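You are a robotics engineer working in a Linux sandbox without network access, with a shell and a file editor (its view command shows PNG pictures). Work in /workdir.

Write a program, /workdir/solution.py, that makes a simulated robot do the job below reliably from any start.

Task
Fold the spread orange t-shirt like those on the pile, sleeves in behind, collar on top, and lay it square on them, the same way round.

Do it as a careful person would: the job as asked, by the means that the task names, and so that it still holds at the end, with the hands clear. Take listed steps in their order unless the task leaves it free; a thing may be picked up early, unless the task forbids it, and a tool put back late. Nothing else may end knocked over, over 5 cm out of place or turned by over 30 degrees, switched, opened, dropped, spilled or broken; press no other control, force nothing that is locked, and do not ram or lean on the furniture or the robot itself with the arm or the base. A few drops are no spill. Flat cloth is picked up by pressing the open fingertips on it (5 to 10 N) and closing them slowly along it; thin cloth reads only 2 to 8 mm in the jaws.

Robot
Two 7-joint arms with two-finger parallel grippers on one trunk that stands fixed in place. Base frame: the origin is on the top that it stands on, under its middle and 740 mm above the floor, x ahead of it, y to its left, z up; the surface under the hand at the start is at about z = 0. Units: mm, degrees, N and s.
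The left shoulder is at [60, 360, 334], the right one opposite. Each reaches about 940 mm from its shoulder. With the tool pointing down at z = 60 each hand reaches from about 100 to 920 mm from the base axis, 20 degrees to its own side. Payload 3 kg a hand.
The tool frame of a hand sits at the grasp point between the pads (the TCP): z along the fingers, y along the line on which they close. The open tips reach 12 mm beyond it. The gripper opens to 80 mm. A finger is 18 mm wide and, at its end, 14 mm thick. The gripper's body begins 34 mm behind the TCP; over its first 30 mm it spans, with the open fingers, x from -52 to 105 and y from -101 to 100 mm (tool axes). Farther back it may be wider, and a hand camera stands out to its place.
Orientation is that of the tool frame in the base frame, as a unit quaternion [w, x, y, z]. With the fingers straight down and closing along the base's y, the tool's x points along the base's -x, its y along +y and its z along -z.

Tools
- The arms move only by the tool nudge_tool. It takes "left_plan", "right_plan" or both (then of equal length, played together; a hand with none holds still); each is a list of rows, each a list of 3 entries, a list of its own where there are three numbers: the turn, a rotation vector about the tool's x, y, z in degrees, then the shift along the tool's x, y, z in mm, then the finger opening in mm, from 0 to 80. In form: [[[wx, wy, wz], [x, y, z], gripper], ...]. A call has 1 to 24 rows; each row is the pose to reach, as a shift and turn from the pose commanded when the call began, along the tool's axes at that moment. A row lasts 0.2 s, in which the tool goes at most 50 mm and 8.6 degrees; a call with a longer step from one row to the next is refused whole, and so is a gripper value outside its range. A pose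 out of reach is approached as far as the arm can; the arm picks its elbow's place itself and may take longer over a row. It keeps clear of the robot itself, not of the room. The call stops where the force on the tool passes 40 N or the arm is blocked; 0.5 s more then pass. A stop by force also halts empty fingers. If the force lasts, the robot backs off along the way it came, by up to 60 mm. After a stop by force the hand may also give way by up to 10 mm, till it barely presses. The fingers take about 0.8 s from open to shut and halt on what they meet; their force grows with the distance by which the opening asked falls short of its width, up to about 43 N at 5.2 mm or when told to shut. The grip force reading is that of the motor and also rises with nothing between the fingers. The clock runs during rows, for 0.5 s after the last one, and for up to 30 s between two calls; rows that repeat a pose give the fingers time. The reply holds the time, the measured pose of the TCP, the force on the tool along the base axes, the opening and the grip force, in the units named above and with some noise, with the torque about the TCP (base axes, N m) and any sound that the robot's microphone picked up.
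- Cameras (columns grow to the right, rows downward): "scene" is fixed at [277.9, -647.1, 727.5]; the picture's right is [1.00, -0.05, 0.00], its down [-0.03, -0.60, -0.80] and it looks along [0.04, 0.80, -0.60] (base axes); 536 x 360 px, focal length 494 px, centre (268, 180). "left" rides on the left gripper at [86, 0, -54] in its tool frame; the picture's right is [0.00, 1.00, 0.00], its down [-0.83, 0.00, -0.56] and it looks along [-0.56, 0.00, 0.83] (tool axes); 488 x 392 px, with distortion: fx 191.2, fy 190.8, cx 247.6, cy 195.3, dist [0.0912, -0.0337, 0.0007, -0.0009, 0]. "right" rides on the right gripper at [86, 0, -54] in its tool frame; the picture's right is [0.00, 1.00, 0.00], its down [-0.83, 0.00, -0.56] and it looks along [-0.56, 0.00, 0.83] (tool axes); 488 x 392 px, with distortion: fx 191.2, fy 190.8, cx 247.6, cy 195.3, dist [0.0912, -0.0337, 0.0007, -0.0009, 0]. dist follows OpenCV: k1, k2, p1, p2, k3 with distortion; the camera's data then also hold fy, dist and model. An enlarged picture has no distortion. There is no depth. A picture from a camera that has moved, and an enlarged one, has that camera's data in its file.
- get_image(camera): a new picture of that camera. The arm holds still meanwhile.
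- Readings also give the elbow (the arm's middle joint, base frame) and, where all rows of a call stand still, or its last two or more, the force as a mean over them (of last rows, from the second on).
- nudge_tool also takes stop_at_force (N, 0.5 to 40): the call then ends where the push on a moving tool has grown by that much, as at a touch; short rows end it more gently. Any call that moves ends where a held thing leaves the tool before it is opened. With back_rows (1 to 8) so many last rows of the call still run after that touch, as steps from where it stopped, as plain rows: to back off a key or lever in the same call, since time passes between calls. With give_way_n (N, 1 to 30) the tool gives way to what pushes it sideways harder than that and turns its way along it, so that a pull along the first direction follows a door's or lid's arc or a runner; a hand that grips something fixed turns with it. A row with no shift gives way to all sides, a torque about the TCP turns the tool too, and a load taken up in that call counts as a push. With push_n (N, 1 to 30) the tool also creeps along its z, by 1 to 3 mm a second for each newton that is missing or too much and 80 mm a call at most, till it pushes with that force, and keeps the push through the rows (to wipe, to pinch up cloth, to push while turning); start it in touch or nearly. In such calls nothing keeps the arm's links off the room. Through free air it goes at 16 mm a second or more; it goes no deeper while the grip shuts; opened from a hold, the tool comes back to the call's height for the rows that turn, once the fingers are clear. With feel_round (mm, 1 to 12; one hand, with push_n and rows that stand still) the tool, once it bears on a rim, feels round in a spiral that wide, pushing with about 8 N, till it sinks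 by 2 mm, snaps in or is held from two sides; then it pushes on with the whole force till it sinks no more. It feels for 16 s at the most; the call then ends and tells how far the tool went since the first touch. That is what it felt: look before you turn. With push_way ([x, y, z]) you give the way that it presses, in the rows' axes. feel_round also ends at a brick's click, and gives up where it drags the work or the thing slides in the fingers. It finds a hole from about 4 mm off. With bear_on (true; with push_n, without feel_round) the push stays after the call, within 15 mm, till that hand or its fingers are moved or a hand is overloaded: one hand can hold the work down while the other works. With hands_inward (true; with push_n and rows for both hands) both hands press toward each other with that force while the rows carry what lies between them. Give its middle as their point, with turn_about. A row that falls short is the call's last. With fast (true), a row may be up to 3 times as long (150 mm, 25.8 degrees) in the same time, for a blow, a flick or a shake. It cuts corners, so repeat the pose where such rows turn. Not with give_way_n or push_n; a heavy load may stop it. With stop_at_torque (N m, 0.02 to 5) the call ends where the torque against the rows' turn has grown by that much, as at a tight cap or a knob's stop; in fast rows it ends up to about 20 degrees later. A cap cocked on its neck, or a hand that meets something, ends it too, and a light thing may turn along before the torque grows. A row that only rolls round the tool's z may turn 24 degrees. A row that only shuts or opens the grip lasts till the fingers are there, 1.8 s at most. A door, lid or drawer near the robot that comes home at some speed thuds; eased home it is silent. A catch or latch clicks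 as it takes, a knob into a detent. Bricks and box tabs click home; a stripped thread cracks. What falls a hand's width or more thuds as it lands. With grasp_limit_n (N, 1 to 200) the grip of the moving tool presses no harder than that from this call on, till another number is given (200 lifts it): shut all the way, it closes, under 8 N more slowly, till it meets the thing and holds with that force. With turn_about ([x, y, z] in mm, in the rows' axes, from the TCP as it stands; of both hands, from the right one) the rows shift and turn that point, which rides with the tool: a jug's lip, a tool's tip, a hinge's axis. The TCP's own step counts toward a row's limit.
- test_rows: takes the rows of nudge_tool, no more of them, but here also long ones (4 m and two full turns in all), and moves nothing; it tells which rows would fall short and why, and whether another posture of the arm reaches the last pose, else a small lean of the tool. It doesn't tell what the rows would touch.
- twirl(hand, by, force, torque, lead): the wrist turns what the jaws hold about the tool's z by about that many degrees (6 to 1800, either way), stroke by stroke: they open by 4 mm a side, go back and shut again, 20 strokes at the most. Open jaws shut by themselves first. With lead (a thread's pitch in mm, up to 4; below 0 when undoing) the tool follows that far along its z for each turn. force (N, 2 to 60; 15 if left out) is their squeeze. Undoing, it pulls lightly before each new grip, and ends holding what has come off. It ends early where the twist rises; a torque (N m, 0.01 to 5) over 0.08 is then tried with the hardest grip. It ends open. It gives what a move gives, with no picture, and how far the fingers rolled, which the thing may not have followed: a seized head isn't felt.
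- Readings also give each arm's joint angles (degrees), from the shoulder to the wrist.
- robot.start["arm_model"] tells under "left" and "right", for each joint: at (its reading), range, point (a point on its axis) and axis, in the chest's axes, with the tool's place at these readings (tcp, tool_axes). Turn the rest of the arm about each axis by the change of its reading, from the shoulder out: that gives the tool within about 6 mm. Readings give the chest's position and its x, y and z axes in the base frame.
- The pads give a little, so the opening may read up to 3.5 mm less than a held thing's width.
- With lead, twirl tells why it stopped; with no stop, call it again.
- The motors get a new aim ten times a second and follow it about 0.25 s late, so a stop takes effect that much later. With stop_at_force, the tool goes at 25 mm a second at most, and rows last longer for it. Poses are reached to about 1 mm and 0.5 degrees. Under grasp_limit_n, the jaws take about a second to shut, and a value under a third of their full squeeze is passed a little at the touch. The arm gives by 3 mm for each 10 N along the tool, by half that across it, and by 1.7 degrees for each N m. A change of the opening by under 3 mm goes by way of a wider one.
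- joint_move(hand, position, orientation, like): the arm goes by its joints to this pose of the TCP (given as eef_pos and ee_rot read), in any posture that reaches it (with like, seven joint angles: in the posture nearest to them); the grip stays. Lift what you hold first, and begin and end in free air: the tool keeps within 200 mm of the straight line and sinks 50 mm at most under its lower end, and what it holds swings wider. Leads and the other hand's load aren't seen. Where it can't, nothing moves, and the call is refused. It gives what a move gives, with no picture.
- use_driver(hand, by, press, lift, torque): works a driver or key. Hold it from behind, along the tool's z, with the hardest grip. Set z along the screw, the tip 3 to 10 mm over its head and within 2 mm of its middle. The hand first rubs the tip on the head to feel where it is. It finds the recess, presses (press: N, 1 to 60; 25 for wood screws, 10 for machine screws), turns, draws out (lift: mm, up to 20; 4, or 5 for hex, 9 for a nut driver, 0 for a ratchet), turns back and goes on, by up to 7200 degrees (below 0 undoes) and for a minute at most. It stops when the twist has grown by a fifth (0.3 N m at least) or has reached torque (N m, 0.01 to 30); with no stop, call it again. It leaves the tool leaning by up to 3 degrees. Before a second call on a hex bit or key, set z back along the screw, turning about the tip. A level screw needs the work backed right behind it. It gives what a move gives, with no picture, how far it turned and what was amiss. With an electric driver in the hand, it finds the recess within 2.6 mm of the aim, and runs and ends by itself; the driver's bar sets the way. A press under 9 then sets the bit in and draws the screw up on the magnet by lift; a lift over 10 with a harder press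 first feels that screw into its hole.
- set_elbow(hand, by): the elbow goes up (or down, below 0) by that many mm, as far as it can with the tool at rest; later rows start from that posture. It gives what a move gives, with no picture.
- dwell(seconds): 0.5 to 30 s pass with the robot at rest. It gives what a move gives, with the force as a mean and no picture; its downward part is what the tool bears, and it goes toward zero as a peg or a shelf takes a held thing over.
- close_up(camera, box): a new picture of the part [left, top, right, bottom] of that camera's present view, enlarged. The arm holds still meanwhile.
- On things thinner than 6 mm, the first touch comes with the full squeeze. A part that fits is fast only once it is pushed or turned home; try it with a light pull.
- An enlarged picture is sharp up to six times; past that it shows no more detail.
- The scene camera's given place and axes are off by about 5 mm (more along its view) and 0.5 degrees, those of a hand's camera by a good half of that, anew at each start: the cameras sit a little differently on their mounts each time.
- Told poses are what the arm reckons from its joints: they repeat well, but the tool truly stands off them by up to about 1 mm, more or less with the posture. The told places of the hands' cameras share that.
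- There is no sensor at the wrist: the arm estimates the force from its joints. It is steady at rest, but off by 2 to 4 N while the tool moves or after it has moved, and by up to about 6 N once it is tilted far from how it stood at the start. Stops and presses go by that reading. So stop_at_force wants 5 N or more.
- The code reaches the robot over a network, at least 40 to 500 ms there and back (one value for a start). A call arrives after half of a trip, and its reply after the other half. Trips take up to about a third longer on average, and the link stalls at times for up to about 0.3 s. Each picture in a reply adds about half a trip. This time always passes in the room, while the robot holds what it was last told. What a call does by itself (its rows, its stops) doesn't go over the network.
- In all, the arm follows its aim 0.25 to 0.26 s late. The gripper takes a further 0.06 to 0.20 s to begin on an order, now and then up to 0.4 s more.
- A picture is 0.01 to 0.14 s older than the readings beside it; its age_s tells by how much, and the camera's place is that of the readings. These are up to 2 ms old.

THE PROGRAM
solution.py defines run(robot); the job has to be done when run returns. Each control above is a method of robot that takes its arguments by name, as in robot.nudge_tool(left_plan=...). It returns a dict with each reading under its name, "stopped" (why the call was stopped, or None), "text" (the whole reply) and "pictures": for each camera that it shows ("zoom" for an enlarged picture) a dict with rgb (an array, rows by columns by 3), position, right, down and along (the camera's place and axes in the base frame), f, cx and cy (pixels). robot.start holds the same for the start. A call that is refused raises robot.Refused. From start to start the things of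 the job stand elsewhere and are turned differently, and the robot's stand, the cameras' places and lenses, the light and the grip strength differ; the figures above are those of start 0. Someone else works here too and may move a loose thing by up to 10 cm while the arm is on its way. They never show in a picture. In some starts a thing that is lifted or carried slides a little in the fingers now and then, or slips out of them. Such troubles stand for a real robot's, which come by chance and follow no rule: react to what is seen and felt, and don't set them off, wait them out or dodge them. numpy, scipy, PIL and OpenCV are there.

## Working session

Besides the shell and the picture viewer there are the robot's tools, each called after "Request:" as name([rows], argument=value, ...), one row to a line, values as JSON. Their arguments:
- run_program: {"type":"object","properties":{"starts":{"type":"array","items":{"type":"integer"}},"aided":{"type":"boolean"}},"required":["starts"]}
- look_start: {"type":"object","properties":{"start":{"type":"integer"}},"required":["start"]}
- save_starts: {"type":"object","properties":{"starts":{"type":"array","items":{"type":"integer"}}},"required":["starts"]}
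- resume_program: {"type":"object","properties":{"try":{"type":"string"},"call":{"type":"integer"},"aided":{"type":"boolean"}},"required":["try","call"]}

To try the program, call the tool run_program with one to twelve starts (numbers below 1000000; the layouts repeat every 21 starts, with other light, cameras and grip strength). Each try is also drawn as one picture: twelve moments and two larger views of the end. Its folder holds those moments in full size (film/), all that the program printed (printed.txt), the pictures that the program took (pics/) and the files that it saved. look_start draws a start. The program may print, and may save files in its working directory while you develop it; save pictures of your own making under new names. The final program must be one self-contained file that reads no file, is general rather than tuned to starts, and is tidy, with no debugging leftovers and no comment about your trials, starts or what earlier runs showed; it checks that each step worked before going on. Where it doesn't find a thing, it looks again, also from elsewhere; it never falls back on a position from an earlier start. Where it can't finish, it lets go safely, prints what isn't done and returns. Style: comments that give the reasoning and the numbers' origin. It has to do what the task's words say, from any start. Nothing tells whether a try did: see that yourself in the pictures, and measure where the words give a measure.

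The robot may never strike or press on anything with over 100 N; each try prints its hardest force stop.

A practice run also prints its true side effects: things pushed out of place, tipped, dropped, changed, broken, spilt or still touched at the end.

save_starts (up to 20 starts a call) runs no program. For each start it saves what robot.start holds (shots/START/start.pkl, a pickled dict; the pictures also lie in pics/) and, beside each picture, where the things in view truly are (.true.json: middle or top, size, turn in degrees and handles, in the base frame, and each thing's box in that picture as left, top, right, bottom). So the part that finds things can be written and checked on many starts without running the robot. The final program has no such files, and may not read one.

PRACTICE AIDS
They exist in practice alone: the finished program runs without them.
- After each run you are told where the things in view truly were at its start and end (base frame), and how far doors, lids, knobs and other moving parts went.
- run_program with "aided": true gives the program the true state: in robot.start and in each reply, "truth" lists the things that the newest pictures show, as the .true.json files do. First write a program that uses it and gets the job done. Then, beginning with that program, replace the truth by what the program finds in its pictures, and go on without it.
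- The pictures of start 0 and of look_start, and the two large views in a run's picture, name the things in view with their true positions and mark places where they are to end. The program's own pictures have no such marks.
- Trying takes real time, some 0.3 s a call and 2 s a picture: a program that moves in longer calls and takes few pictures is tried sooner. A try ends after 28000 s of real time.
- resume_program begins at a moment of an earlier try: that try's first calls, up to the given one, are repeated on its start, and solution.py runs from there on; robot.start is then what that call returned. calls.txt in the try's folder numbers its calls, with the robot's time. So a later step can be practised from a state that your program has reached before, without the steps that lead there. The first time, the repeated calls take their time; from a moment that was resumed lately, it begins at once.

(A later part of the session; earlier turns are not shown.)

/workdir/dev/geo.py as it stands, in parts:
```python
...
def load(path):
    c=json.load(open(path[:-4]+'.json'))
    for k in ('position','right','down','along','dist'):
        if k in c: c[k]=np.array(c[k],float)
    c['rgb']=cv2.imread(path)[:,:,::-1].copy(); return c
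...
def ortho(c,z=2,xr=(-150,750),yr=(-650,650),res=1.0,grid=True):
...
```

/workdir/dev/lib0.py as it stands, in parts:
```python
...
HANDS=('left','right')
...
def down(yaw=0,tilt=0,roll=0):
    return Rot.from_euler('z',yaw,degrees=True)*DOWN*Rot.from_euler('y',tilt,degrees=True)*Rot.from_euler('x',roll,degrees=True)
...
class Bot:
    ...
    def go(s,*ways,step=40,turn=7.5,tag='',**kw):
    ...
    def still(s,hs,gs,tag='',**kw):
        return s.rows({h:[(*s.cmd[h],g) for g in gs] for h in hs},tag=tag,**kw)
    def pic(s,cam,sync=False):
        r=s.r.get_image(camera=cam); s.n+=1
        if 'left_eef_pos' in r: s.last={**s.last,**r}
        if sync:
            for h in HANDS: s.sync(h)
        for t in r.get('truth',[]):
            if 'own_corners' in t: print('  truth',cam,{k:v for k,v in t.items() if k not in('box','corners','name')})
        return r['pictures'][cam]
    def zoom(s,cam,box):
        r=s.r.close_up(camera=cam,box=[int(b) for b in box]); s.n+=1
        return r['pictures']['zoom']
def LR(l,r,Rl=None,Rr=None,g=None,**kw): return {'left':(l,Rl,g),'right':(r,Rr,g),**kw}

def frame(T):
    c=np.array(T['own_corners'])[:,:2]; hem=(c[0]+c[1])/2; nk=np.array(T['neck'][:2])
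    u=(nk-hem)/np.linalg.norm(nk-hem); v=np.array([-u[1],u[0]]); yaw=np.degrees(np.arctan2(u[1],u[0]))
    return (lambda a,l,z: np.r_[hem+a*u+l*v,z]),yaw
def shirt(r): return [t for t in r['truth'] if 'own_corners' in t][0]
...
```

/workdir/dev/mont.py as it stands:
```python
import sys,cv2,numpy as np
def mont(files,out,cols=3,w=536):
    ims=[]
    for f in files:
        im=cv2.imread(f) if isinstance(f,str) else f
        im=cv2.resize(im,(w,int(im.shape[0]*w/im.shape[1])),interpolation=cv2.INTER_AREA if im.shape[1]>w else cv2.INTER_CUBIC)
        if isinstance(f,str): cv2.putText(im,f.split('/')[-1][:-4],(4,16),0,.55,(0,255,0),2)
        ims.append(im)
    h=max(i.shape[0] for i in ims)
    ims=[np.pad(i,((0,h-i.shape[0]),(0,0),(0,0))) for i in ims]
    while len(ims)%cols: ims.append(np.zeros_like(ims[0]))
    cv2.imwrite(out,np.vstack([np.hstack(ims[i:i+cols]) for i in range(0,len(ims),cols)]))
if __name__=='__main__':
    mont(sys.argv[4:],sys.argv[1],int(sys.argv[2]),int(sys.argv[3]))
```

View /workdir/dev/m.png

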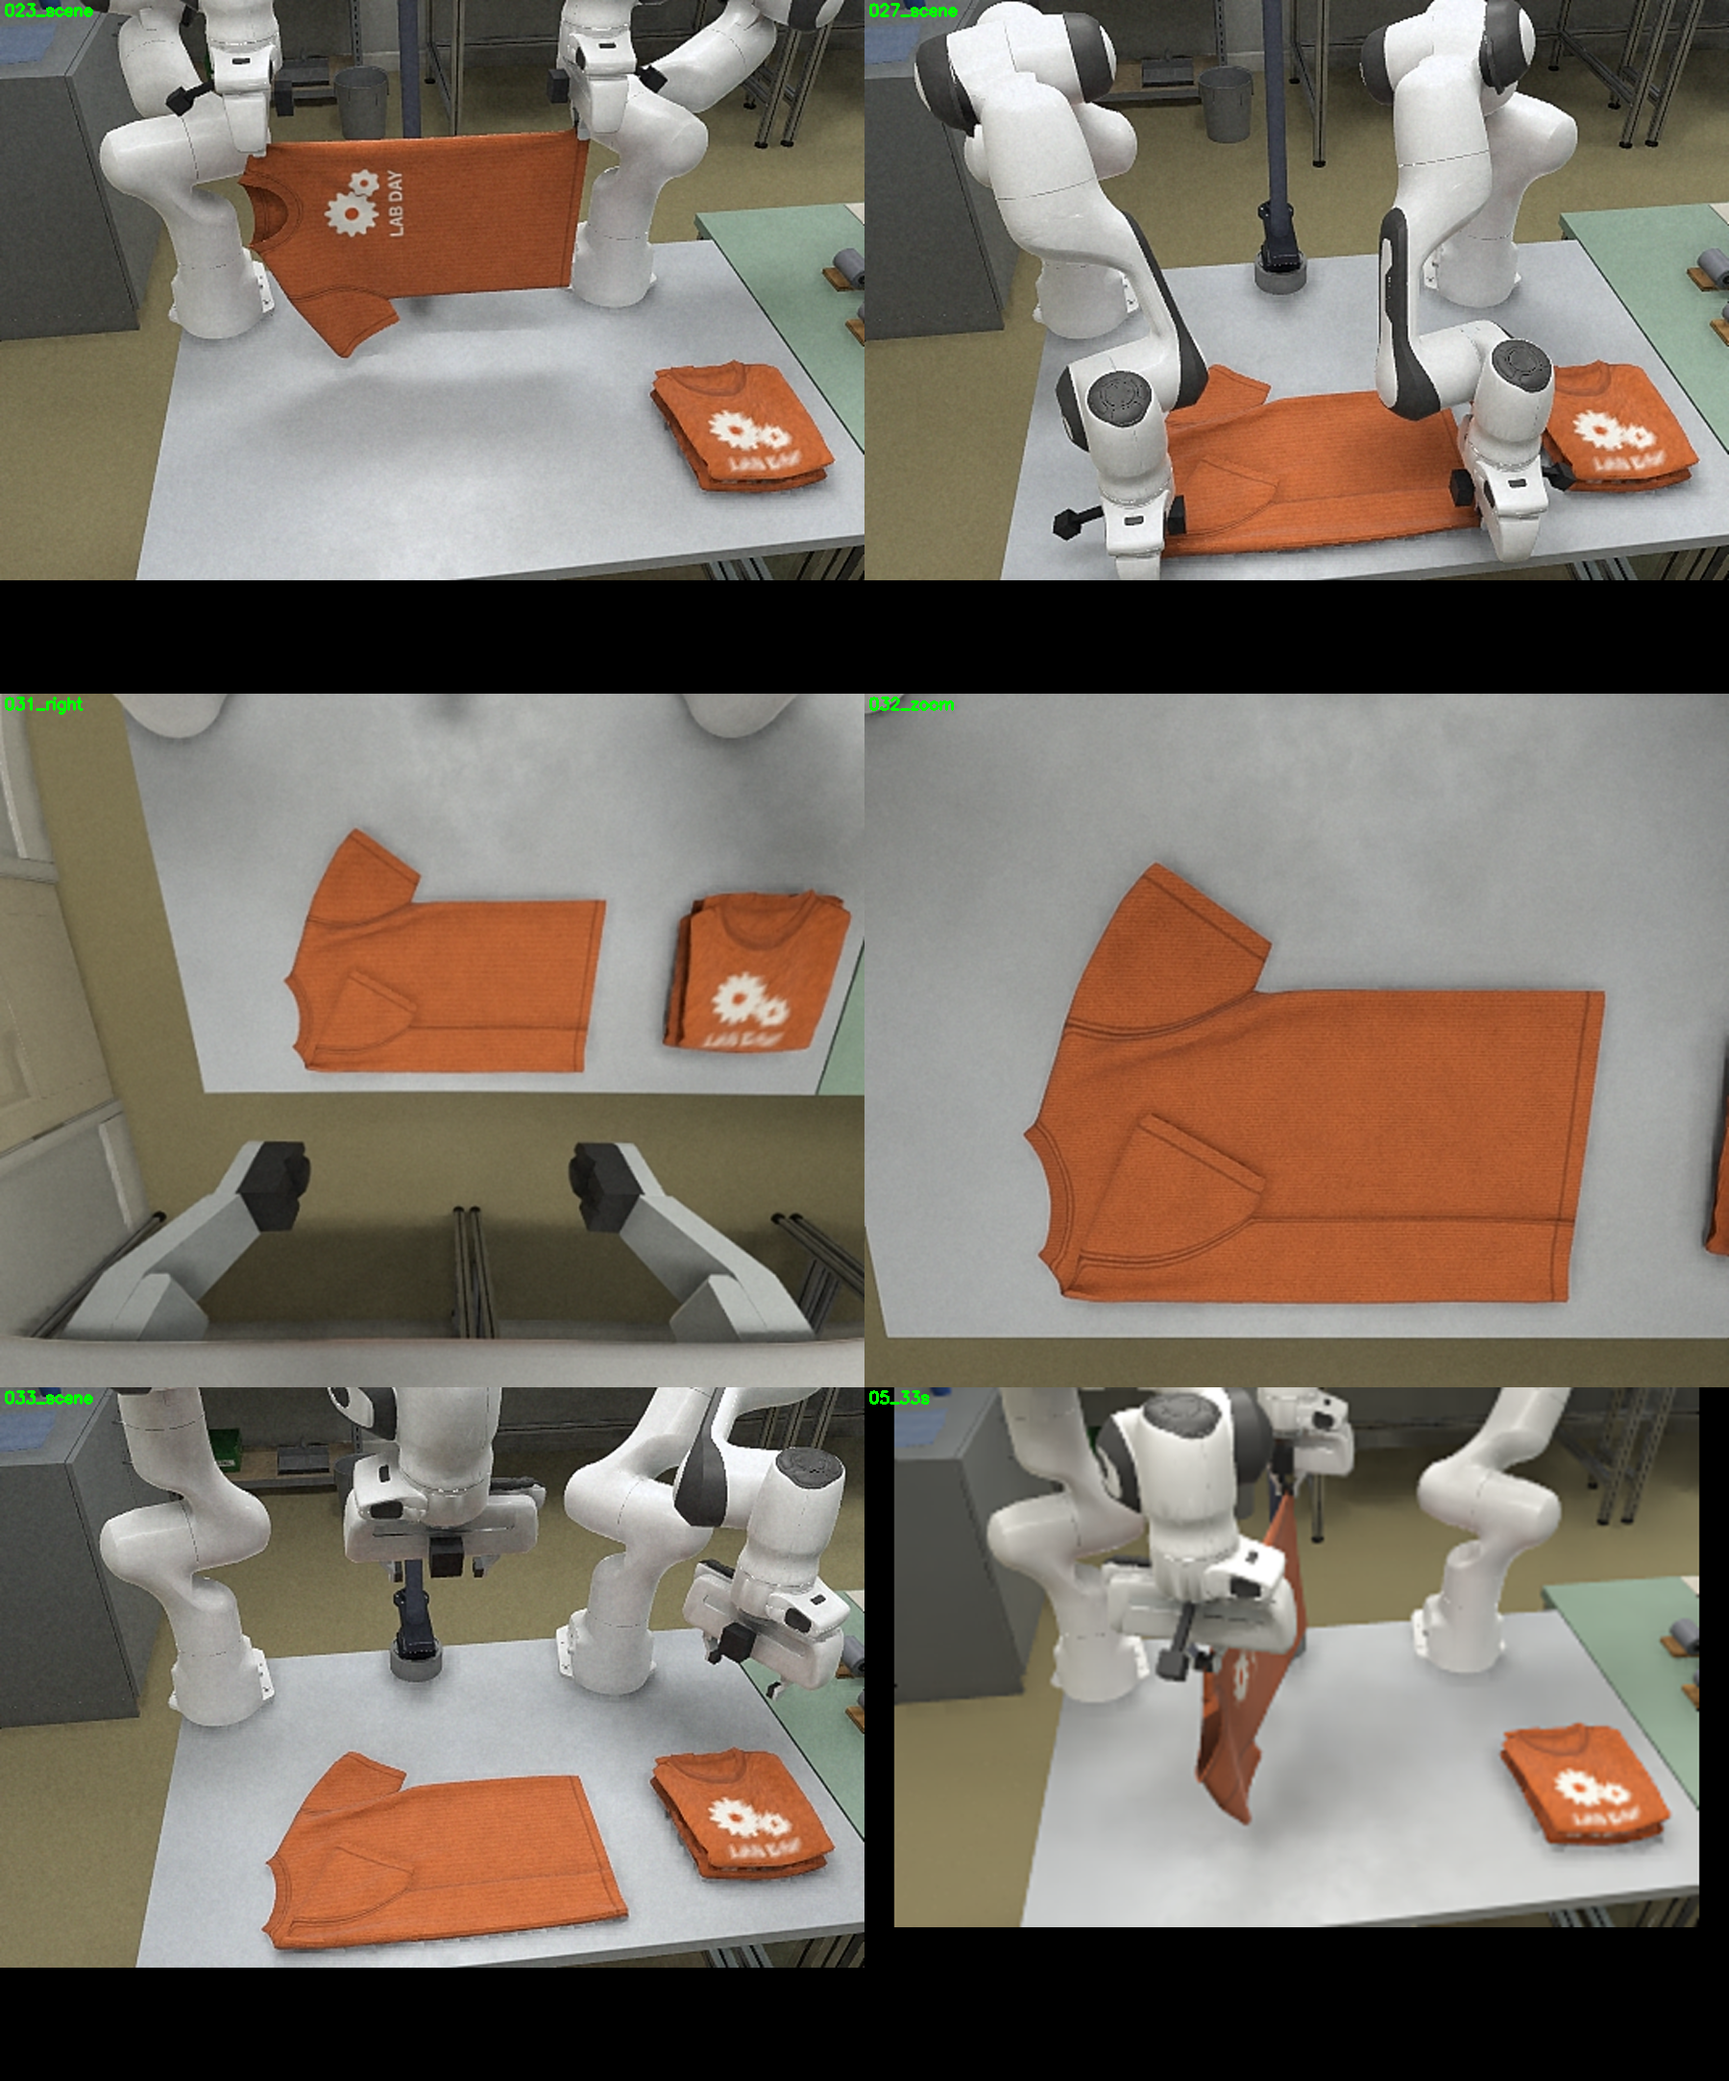

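```bash
cd /workdir/dev; python3 - <<'E'
from geo import *
a=ortho(load('../runs/006_start18/pics/032_zoom.png'),z=4,xr=(180,680),yr=(-350,350),res=.7)
b=ortho(load('../runs/005_start18/pics/004_zoom.png'),z=3,xr=(50,650),yr=(-350,350),res=.7)
c=ortho(load('../runs/005_start18/pics/005_zoom.png'),z=38,xr=(280,600),yr=(290,600),res=.5)
cv2.imwrite('m.png',np.vstack([a,b])); cv2.imwrite('m2.png',c)
E
```

```text
(no output)
```

View /workdir/dev/m.png

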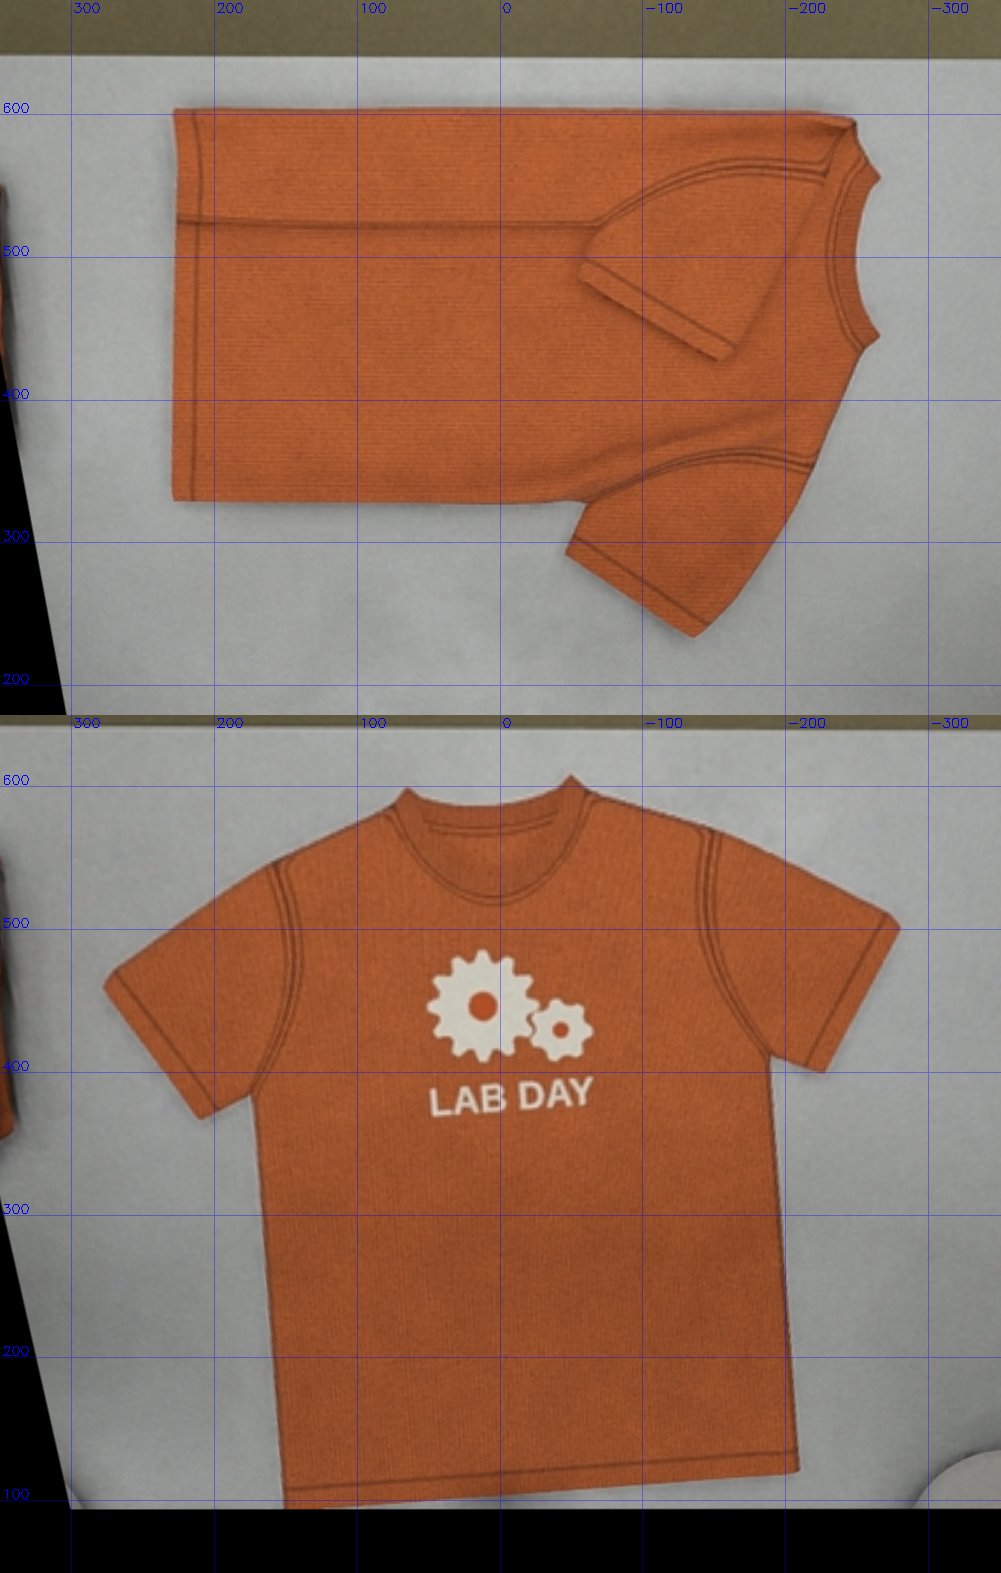

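View /workdir/dev/m2.png

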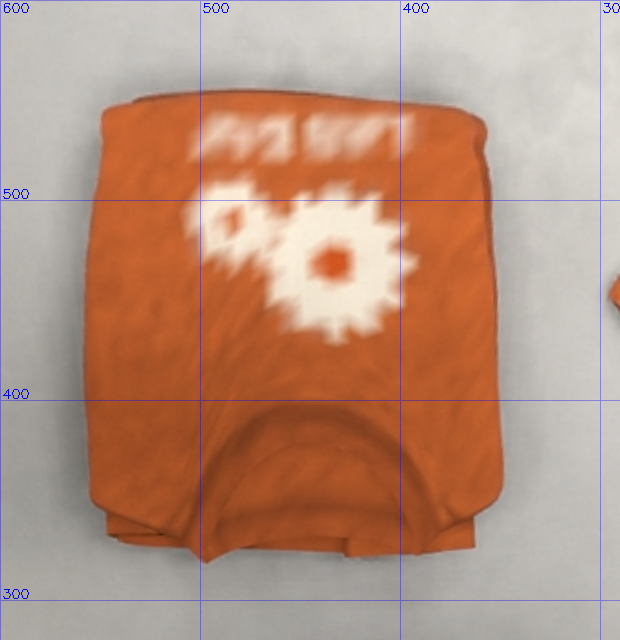

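```bash
cd /workdir; cat > dev/e4.py <<'E'
def main(b):
    g=28; xf=397
    pl=np.array([349,212.]); pr=np.array([268,-120.])
    b.go(LR([*pl,120],[*pr,160],down(-90),down(90),g),LR([*pl,18],[*pr,18]),tag='over',turn=8.4)
    b.still(HANDS,[g]*3,push_n=7,tag='press')
    b.still(HANDS,[0],push_n=7,tag='close')
    b.pic('left'); b.pic('right')
    xf-=g/2-2
    ways=[]
    for t in np.linspace(0,np.pi,17)[1:]:
        w=[]
        for p in (pl,pr):
            r=xf-p[0]
            w.append([xf-r*np.cos(t)-3*(1-np.cos(t)),p[1],15+r*np.sin(t)+14*min(1,t/1.0)])
        ways.append(LR(*w))
    b.go(*ways,tag='fold')
    b.pic('scene'); b.pic('left'); b.pic('right')
    b.still(HANDS,[30],tag='open')
    l,r=b.cmd['left'][0],b.cmd['right'][0]
    b.go(LR(l+[25,0,15],r+[25,0,15]),LR(l+[25,0,70],r+[25,0,70]),LR([450,380,300],[450,-20,480],down(-60),down(0,18),80),tag='look')
    b.pic('right',True); b.zoom('right',[120,20,370,240]); b.pic('scene')
E
cat dev/lib0.py dev/e4.py > solution.py; tail -4 runs/006_start18/calls.txt
```

```text
22 51.5 s nudge_tool
23 51.9 s get_image
24 52.4 s close_up
25 52.9 s get_image
```

Request:
resume_program(try="006_start18", call=25, aided=true)

```text
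start 18: the program ran to its end; ended at 79 s after 14 calls; force stops 0; side effects: none; picture: runs/007_start18/film.png
truly, at the start (base frame, mm): spread orange t-shirt middle [361.0, -11.0, 2.0], its own corners (two of the hem, then the upper outer ends) [[88.0, 150.0, 2.0], [116.0, -213.0, 3.0], [509.0, -275.0, 3.0], [466.0, 272.0, 2.0]], the middle of its top edge [584.0, 6.0, 2.0], 100% lying open; folded orange t-shirt middle [437.0, 446.0, 31.0], turned 91.0 degrees; folded orange t-shirt middle [440.0, 442.0, 10.0], turned 89.0 degrees
truly, at the end (base frame, mm): spread orange t-shirt middle [488.0, -28.0, 8.0], its own corners (two of the hem, then the upper outer ends) [[443.0, 223.0, 19.0], [511.0, 222.0, 13.0], [423.0, -162.0, 5.0], [467.0, -105.0, 28.0]], the middle of its top edge [490.0, -249.0, 2.0], 52% lying open; folded orange t-shirt middle [437.0, 446.0, 31.0], turned 91.0 degrees; folded orange t-shirt middle [440.0, 442.0, 10.0], turned 89.0 degrees
[1] over t=57.6 real=5  | l [349.7, 212.5, 17.5] e1 F[-0.1, -0.1, -0.1] w27.7 g0.1 | r [268.5, -120.4, 17.5] e1 F[-0.5, -1.2, 1.2] w28.2 g0.1
[2] press t=59.0 real=20  | l [349.7, 212.5, 14.6] e4 F[-2.9, -0.8, 8.1] w27.7 g0.1 | r [268.9, -120.4, 15.3] e3 F[0.1, -2.8, 4.7] w28.2 g0.0
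[3] close t=64.9 real=55  | l [350.1, 212.7, 14.7] e3 F[-0.6, -1.6, 7.0] w2.4 g41.1 | r [268.8, -119.9, 15.1] e2 F[-1.3, -0.5, 6.2] w2.0 g18.2
  truth left {'centre': [460.0, -31.0, 4.0], 'top_z': 21.0, 'own_corners': [[350.0, 228.0, 1.0], [511.0, 222.0, 13.0], [424.0, -162.0, 8.0], [247.0, -144.0, 2.0]], 'lies_open': 0.73, 'neck': [491.0, -250.0, 2.0]}
  truth right {'centre': [460.0, -31.0, 4.0], 'top_z': 21.0, 'own_corners': [[350.0, 228.0, 1.0], [511.0, 222.0, 13.0], [424.0, -162.0, 8.0], [247.0, -144.0, 2.0]], 'lies_open': 0.73, 'neck': [491.0, -250.0, 2.0]}
[6] fold t=70.1 real=87  | l [415.8, 212.3, 28.9] e1 F[0.6, -0.7, 1.8] w2.4 g41.0 | r [496.9, -120.0, 30.3] e2 F[-1.6, -0.7, 1.4] w2.0 g17.8
  truth scene {'centre': [487.0, -28.0, 8.0], 'top_z': 54.0, 'own_corners': [[415.0, 228.0, 14.0], [511.0, 223.0, 13.0], [423.0, -161.0, 5.0], [473.0, -106.0, 25.0]], 'lies_open': 0.52, 'neck': [490.0, -249.0, 2.0]}
  truth left {'centre': [487.0, -28.0, 8.0], 'top_z': 54.0, 'own_corners': [[415.0, 228.0, 14.0], [511.0, 223.0, 13.0], [423.0, -161.0, 5.0], [473.0, -106.0, 25.0]], 'lies_open': 0.52, 'neck': [490.0, -249.0, 2.0]}
  truth right {'centre': [487.0, -28.0, 8.0], 'top_z': 54.0, 'own_corners': [[415.0, 228.0, 14.0], [511.0, 223.0, 13.0], [423.0, -161.0, 5.0], [473.0, -106.0, 25.0]], 'lies_open': 0.52, 'neck': [490.0, -249.0, 2.0]}
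[10] open t=73.3 real=124  | l [415.7, 212.5, 28.7] e1 F[0.6, -0.7, 1.9] w30.6 g0.1 | r [496.7, -120.1, 30.3] e1 F[-1.1, -0.4, 1.1] w29.9 g0.0
[11] look t=77.6 real=144  | l [449.9, 380.2, 301.0] e1 F[1.8, -1.2, -0.6] w80.1 g0.0 | r [448.8, -20.1, 481.2] e2 F[0.1, -0.4, -0.8] w79.9 g0.1
  truth right {'centre': [488.0, -28.0, 8.0], 'top_z': 52.0, 'own_corners': [[443.0, 223.0, 19.0], [511.0, 222.0, 13.0], [423.0, -162.0, 5.0], [467.0, -105.0, 28.0]], 'lies_open': 0.52, 'neck': [490.0, -249.0, 2.0]}
  truth scene {'centre': [488.0, -28.0, 8.0], 'top_z': 52.0, 'own_corners': [[443.0, 223.0, 19.0], [511.0, 222.0, 13.0], [423.0, -162.0, 5.0], [467.0, -105.0, 28.0]], 'lies_open': 0.52, 'neck': [490.0, -249.0, 2.0]}
```

```bash
cd /workdir; R=$(ls -d runs/* | tail -1); python3 dev/mont.py dev/m.png 3 600 $(ls $R/pics/*.png | tail -8)
```

```text
(no output)
```

View /workdir/dev/m.png

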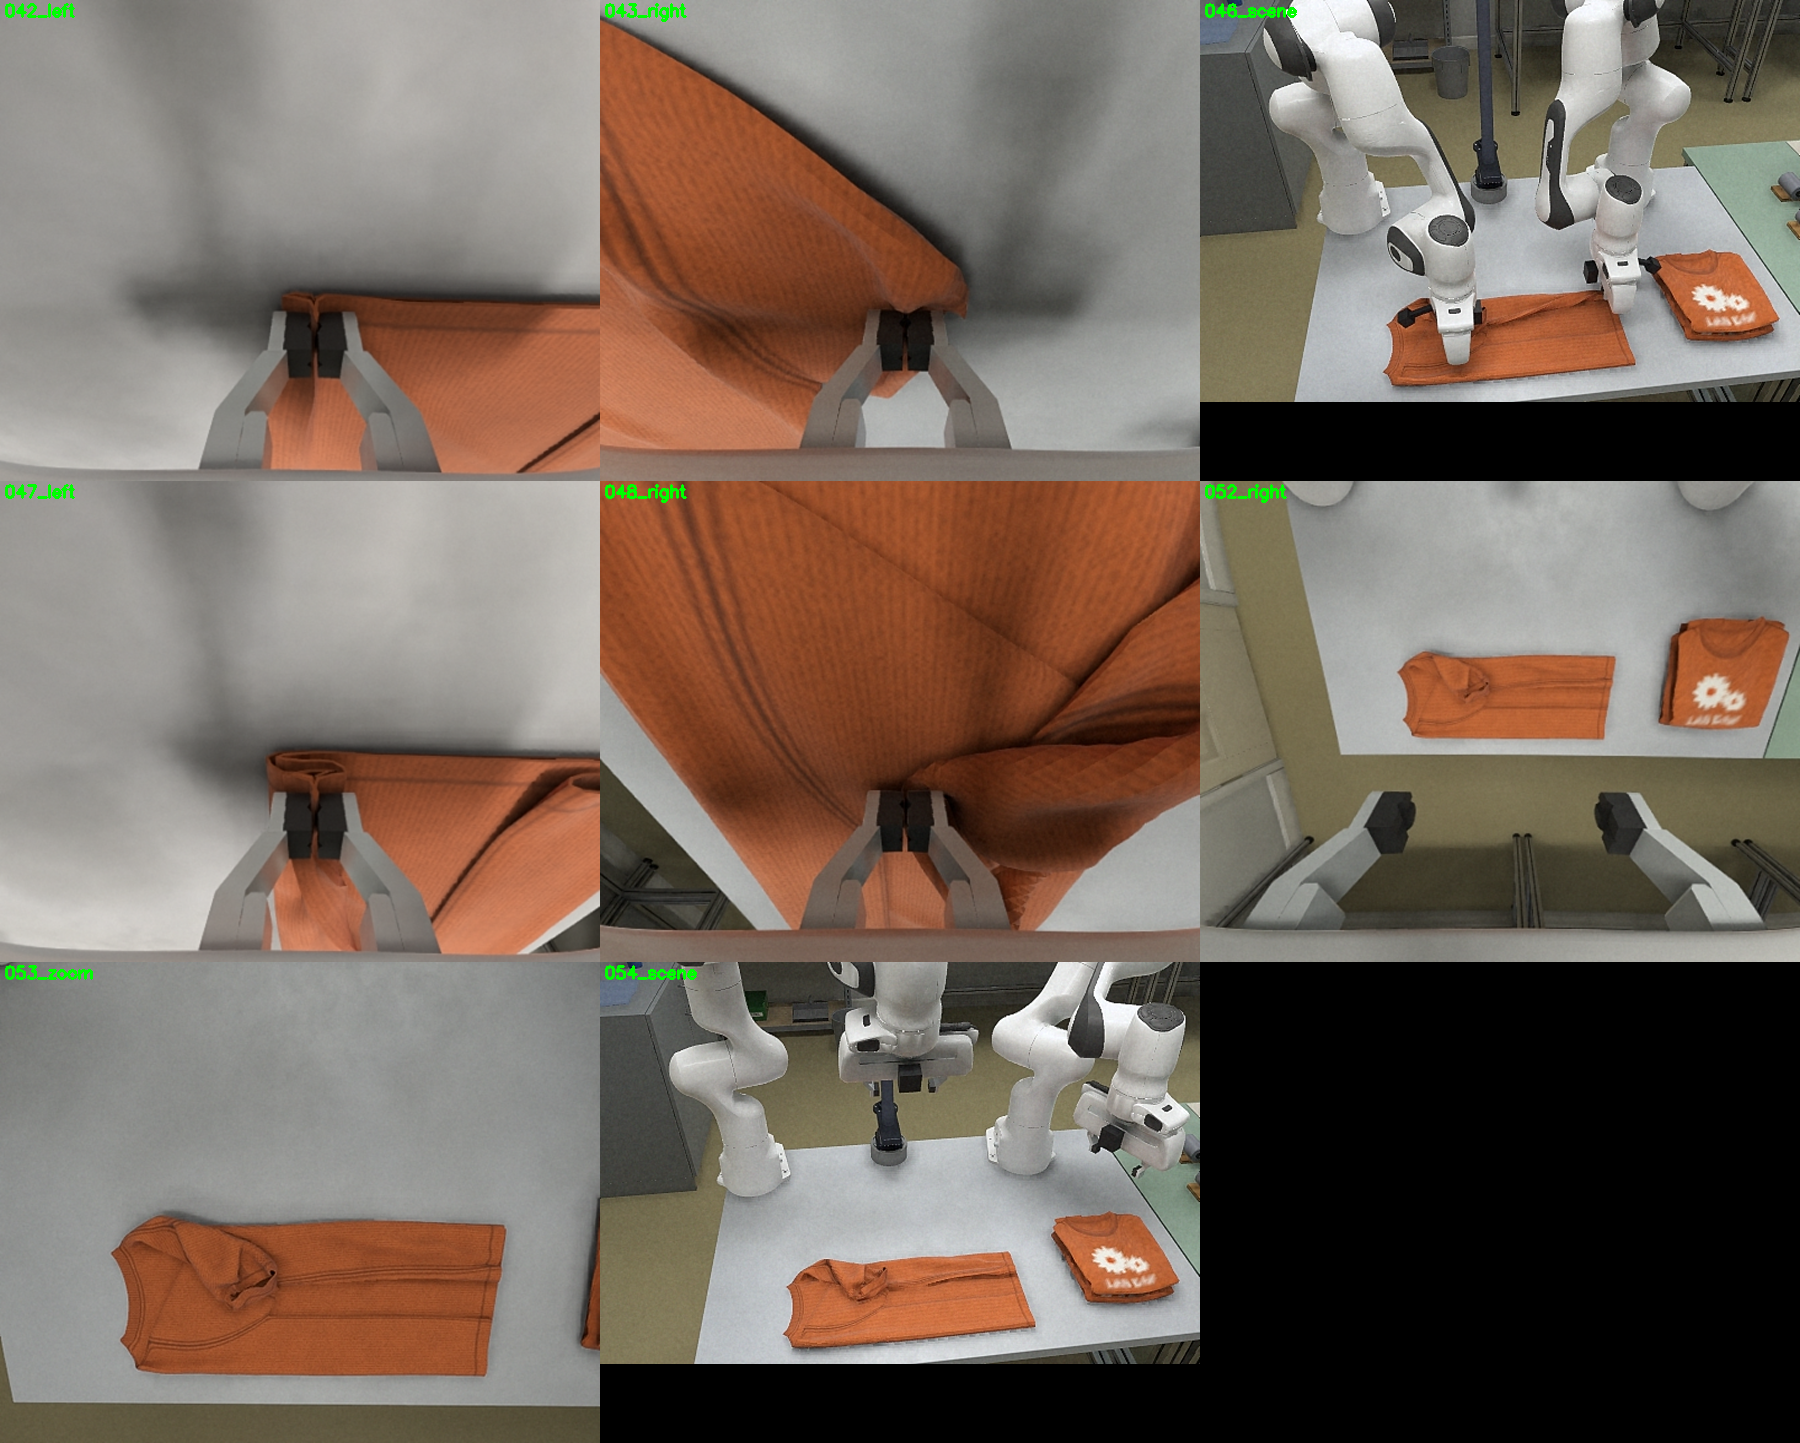

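```bash
cd /workdir/dev; python3 - <<'E'
from geo import *
a=ortho(load('../runs/007_start18/pics/053_zoom.png'),z=8,xr=(330,650),yr=(-300,300),res=.45)
s=cv2.imread('../runs/007_start18/pics/054_scene.png')[230:360,140:420]
s=cv2.resize(s,(a.shape[1],int(130*a.shape[1]/280)),interpolation=cv2.INTER_CUBIC)
cv2.imwrite('m.png',np.vstack([a,s]))
E
```

```text
(no output)
```

View /workdir/dev/m.png

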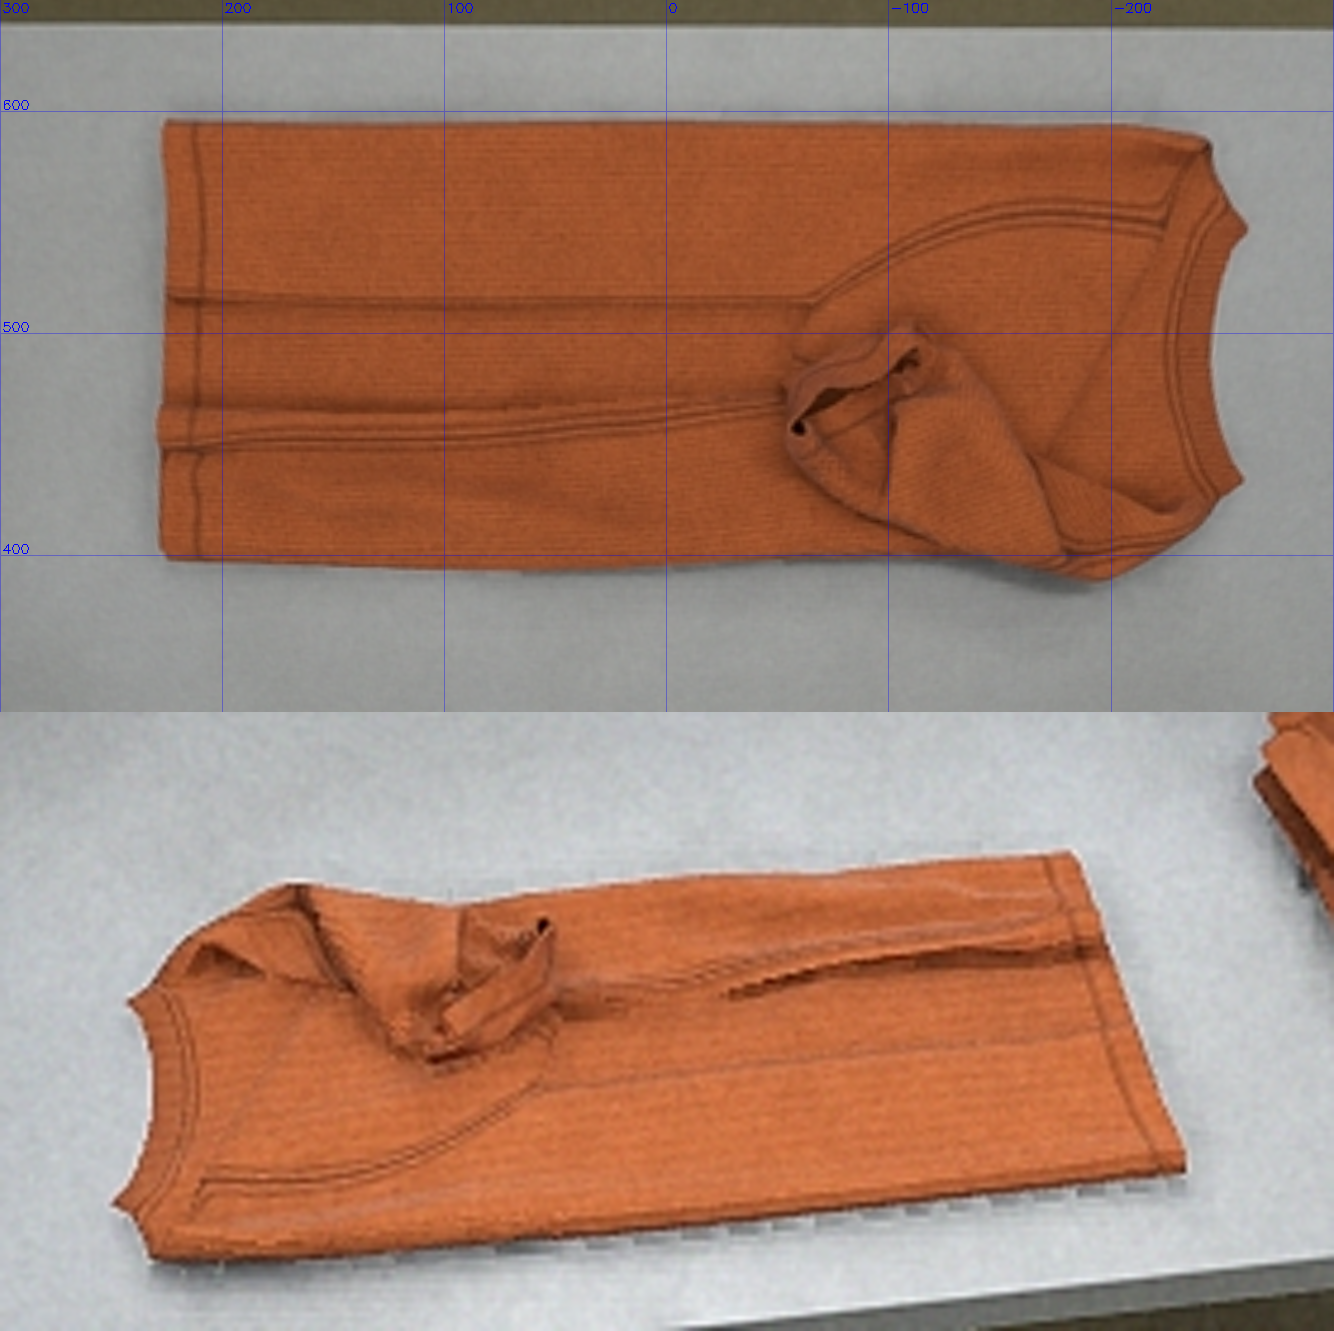

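```bash
cd /workdir; cat > dev/e5.py <<'E'
def under(b,P,yaw,side,shift,path,g=36):
    # side=-1: fold line on the robot's right
    l0=side*105+shift
    W=lambda s,z,e=0,**k: LR(P(15-e,l0-side*s,z),P(462+e,l0-side*s,z),down(yaw),down(yaw),**k)
    b.go(W(0,110,g=g),W(0,18),tag='over',turn=8.4)
    b.still(HANDS,[g]*3,push_n=7,tag='press')
    b.still(HANDS,[0],push_n=7,tag='close')
    b.go(*[W(s,z,1.5) for s,z in path[:2]],step=25,tag='lift')
    b.pic('scene'); b.pic('left')
    b.go(*[W(s,z,1.5) for s,z in path[2:]],step=18,tag='lay')
    b.pic('scene')
    b.still(HANDS,[30],tag='open')
    b.go(W(path[-1][0],80,1.5),LR([300,200,250],[450,-20,480],down(0),down(0,18),80),tag='look')
    b.pic('right',True); b.zoom('right',[120,20,370,240]); b.pic('scene')
def main(b):
    P,yaw=frame(shirt(b.last))
    under(b,P,yaw,-1,0,[(15,50),(155,188),(120,160),(-5,32),(-18,24)])
    under(b,P,yaw,1,-16-18,[(15,50),(158,186),(125,158),(5,36),(-3,28)])
E
cat dev/lib0.py dev/e5.py > solution.py
```

```text
(no output)
```

Request:
resume_program(try="005_start18", call=10, aided=true)

```text
start 18: the program ran to its end; ended at 70 s after 26 calls; force stops 0; side effects: none; picture: runs/008_start18/film.png
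truly, at the start (base frame, mm): spread orange t-shirt middle [361.0, -11.0, 2.0], its own corners (two of the hem, then the upper outer ends) [[88.0, 150.0, 2.0], [116.0, -213.0, 3.0], [509.0, -275.0, 3.0], [466.0, 272.0, 2.0]], the middle of its top edge [584.0, 6.0, 2.0], 100% lying open; folded orange t-shirt middle [437.0, 446.0, 31.0], turned 91.0 degrees; folded orange t-shirt middle [440.0, 442.0, 10.0], turned 89.0 degrees
truly, at the end (base frame, mm): spread orange t-shirt middle [396.0, -34.0, 6.0], its own corners (two of the hem, then the upper outer ends) [[137.0, 23.0, 2.0], [141.0, -81.0, 1.0], [517.0, 11.0, 1.0], [519.0, -61.0, 5.0]], the middle of its top edge [617.0, -28.0, 2.0], 57% lying open; folded orange t-shirt middle [437.0, 446.0, 31.0], turned 91.0 degrees; folded orange t-shirt middle [440.0, 442.0, 10.0], turned 89.0 degrees
78.3] e2 F[-0.4, -0.6, 0.0] w80.1 g0.0
  truth right {'centre': [394.0, -19.0, 4.0], 'top_z': 19.0, 'own_corners': [[135.0, 133.0, 2.0], [136.0, -99.0, 2.0], [521.0, -6.0, 1.0], [522.0, 226.0, 2.0]], 'lies_open': 0.82, 'neck': [617.0, -50.0, 2.0]}
  truth scene {'centre': [394.0, -19.0, 4.0], 'top_z': 19.0, 'own_corners': [[135.0, 133.0, 2.0], [136.0, -99.0, 2.0], [521.0, -6.0, 1.0], [522.0, 226.0, 2.0]], 'lies_open': 0.82, 'neck': [617.0, -50.0, 2.0]}
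[14] over t=49.8 real=157  | l [150.8, 51.8, 16.5] e2 F[-0.1, -0.9, 1.9] w36.3 g0.0 | r [596.3, 52.1, 18.9] e1 F[-0.1, -1.1, 1.5] w36.5 g0.0
[15] press t=51.8 real=169  | l [150.6, 51.5, 15.1] e3 F[0.6, -0.6, 4.5] w36.3 g0.0 | r [596.5, 52.4, 14.6] e4 F[-0.8, 0.3, 3.2] w35.9 g0.1
[16] close t=54.2 real=190  | l [150.9, 51.5, 14.8] e3 F[2.1, 0.8, 7.0] w3.3 g40.2 | r [596.8, 52.5, 14.4] e3 F[-2.2, -2.2, 7.7] w3.3 g41.5
[17] lift t=57.1 real=214  | l [149.1, -107.3, 186.1] e2 F[1.2, -1.8, -1.0] w3.3 g41.3 | r [597.2, -106.4, 185.1] e1 F[0.7, -0.2, 0.3] w3.3 g41.0
  truth scene {'centre': [395.0, -104.0, 73.0], 'top_z': 184.0, 'own_corners': [[135.0, -99.0, 127.0], [138.0, -87.0, 2.0], [518.0, 2.0, 2.0], [522.0, -65.0, 23.0]], 'lies_open': 0.26, 'neck': [619.0, -114.0, 87.0]}
  truth left {'centre': [395.0, -104.0, 73.0], 'top_z': 184.0, 'own_corners': [[135.0, -99.0, 127.0], [138.0, -87.0, 2.0], [518.0, 2.0, 2.0], [522.0, -65.0, 24.0]], 'lies_open': 0.26, 'neck': [619.0, -115.0, 87.0]}
[20] lay t=61.9 real=272  | l [149.2, 54.6, 28.6] e2 F[1.4, -0.6, 0.8] w3.3 g40.9 | r [597.6, 55.6, 28.0] e2 F[-0.9, -0.8, 1.7] w3.3 g40.8
  truth scene {'centre': [396.0, -34.0, 7.0], 'top_z': 27.0, 'own_corners': [[135.0, 23.0, 2.0], [140.0, -82.0, 1.0], [518.0, 11.0, 1.0], [520.0, -60.0, 5.0]], 'lies_open': 0.56, 'neck': [618.0, -27.0, 2.0]}
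[22] open t=64.0 real=292  | l [149.2, 54.6, 28.4] e2 F[0.9, -0.6, 1.3] w30.4 g0.1 | r [597.3, 55.4, 27.7] e1 F[-0.1, 0.0, 1.5] w30.4 g0.0
[23] look t=67.8 real=302  | l [300.8, 199.5, 251.6] e2 F[0.8, -2.2, -0.3] w80.1 g0.0 | r [450.4, -20.1, 479.7] e1 F[0.7, 0.3, 0.4] w79.6 g0.0
  truth right {'centre': [396.0, -34.0, 6.0], 'top_z': 23.0, 'own_corners': [[137.0, 23.0, 2.0], [141.0, -81.0, 1.0], [517.0, 11.0, 1.0], [519.0, -61.0, 5.0]], 'lies_open': 0.57, 'neck': [617.0, -28.0, 2.0]}
  truth scene {'centre': [396.0, -34.0, 6.0], 'top_z': 23.0, 'own_corners': [[137.0, 23.0, 2.0], [141.0, -81.0, 1.0], [517.0, 11.0, 1.0], [519.0, -61.0, 5.0]], 'lies_open': 0.57, 'neck': [617.0, -28.0, 2.0]}
```

```bash
cd /workdir; R=$(ls -d runs/* | tail -1); python3 dev/mont.py dev/m.png 3 600 $(ls $R/pics/*.png | tail -12)
```

```text
(no output)
```

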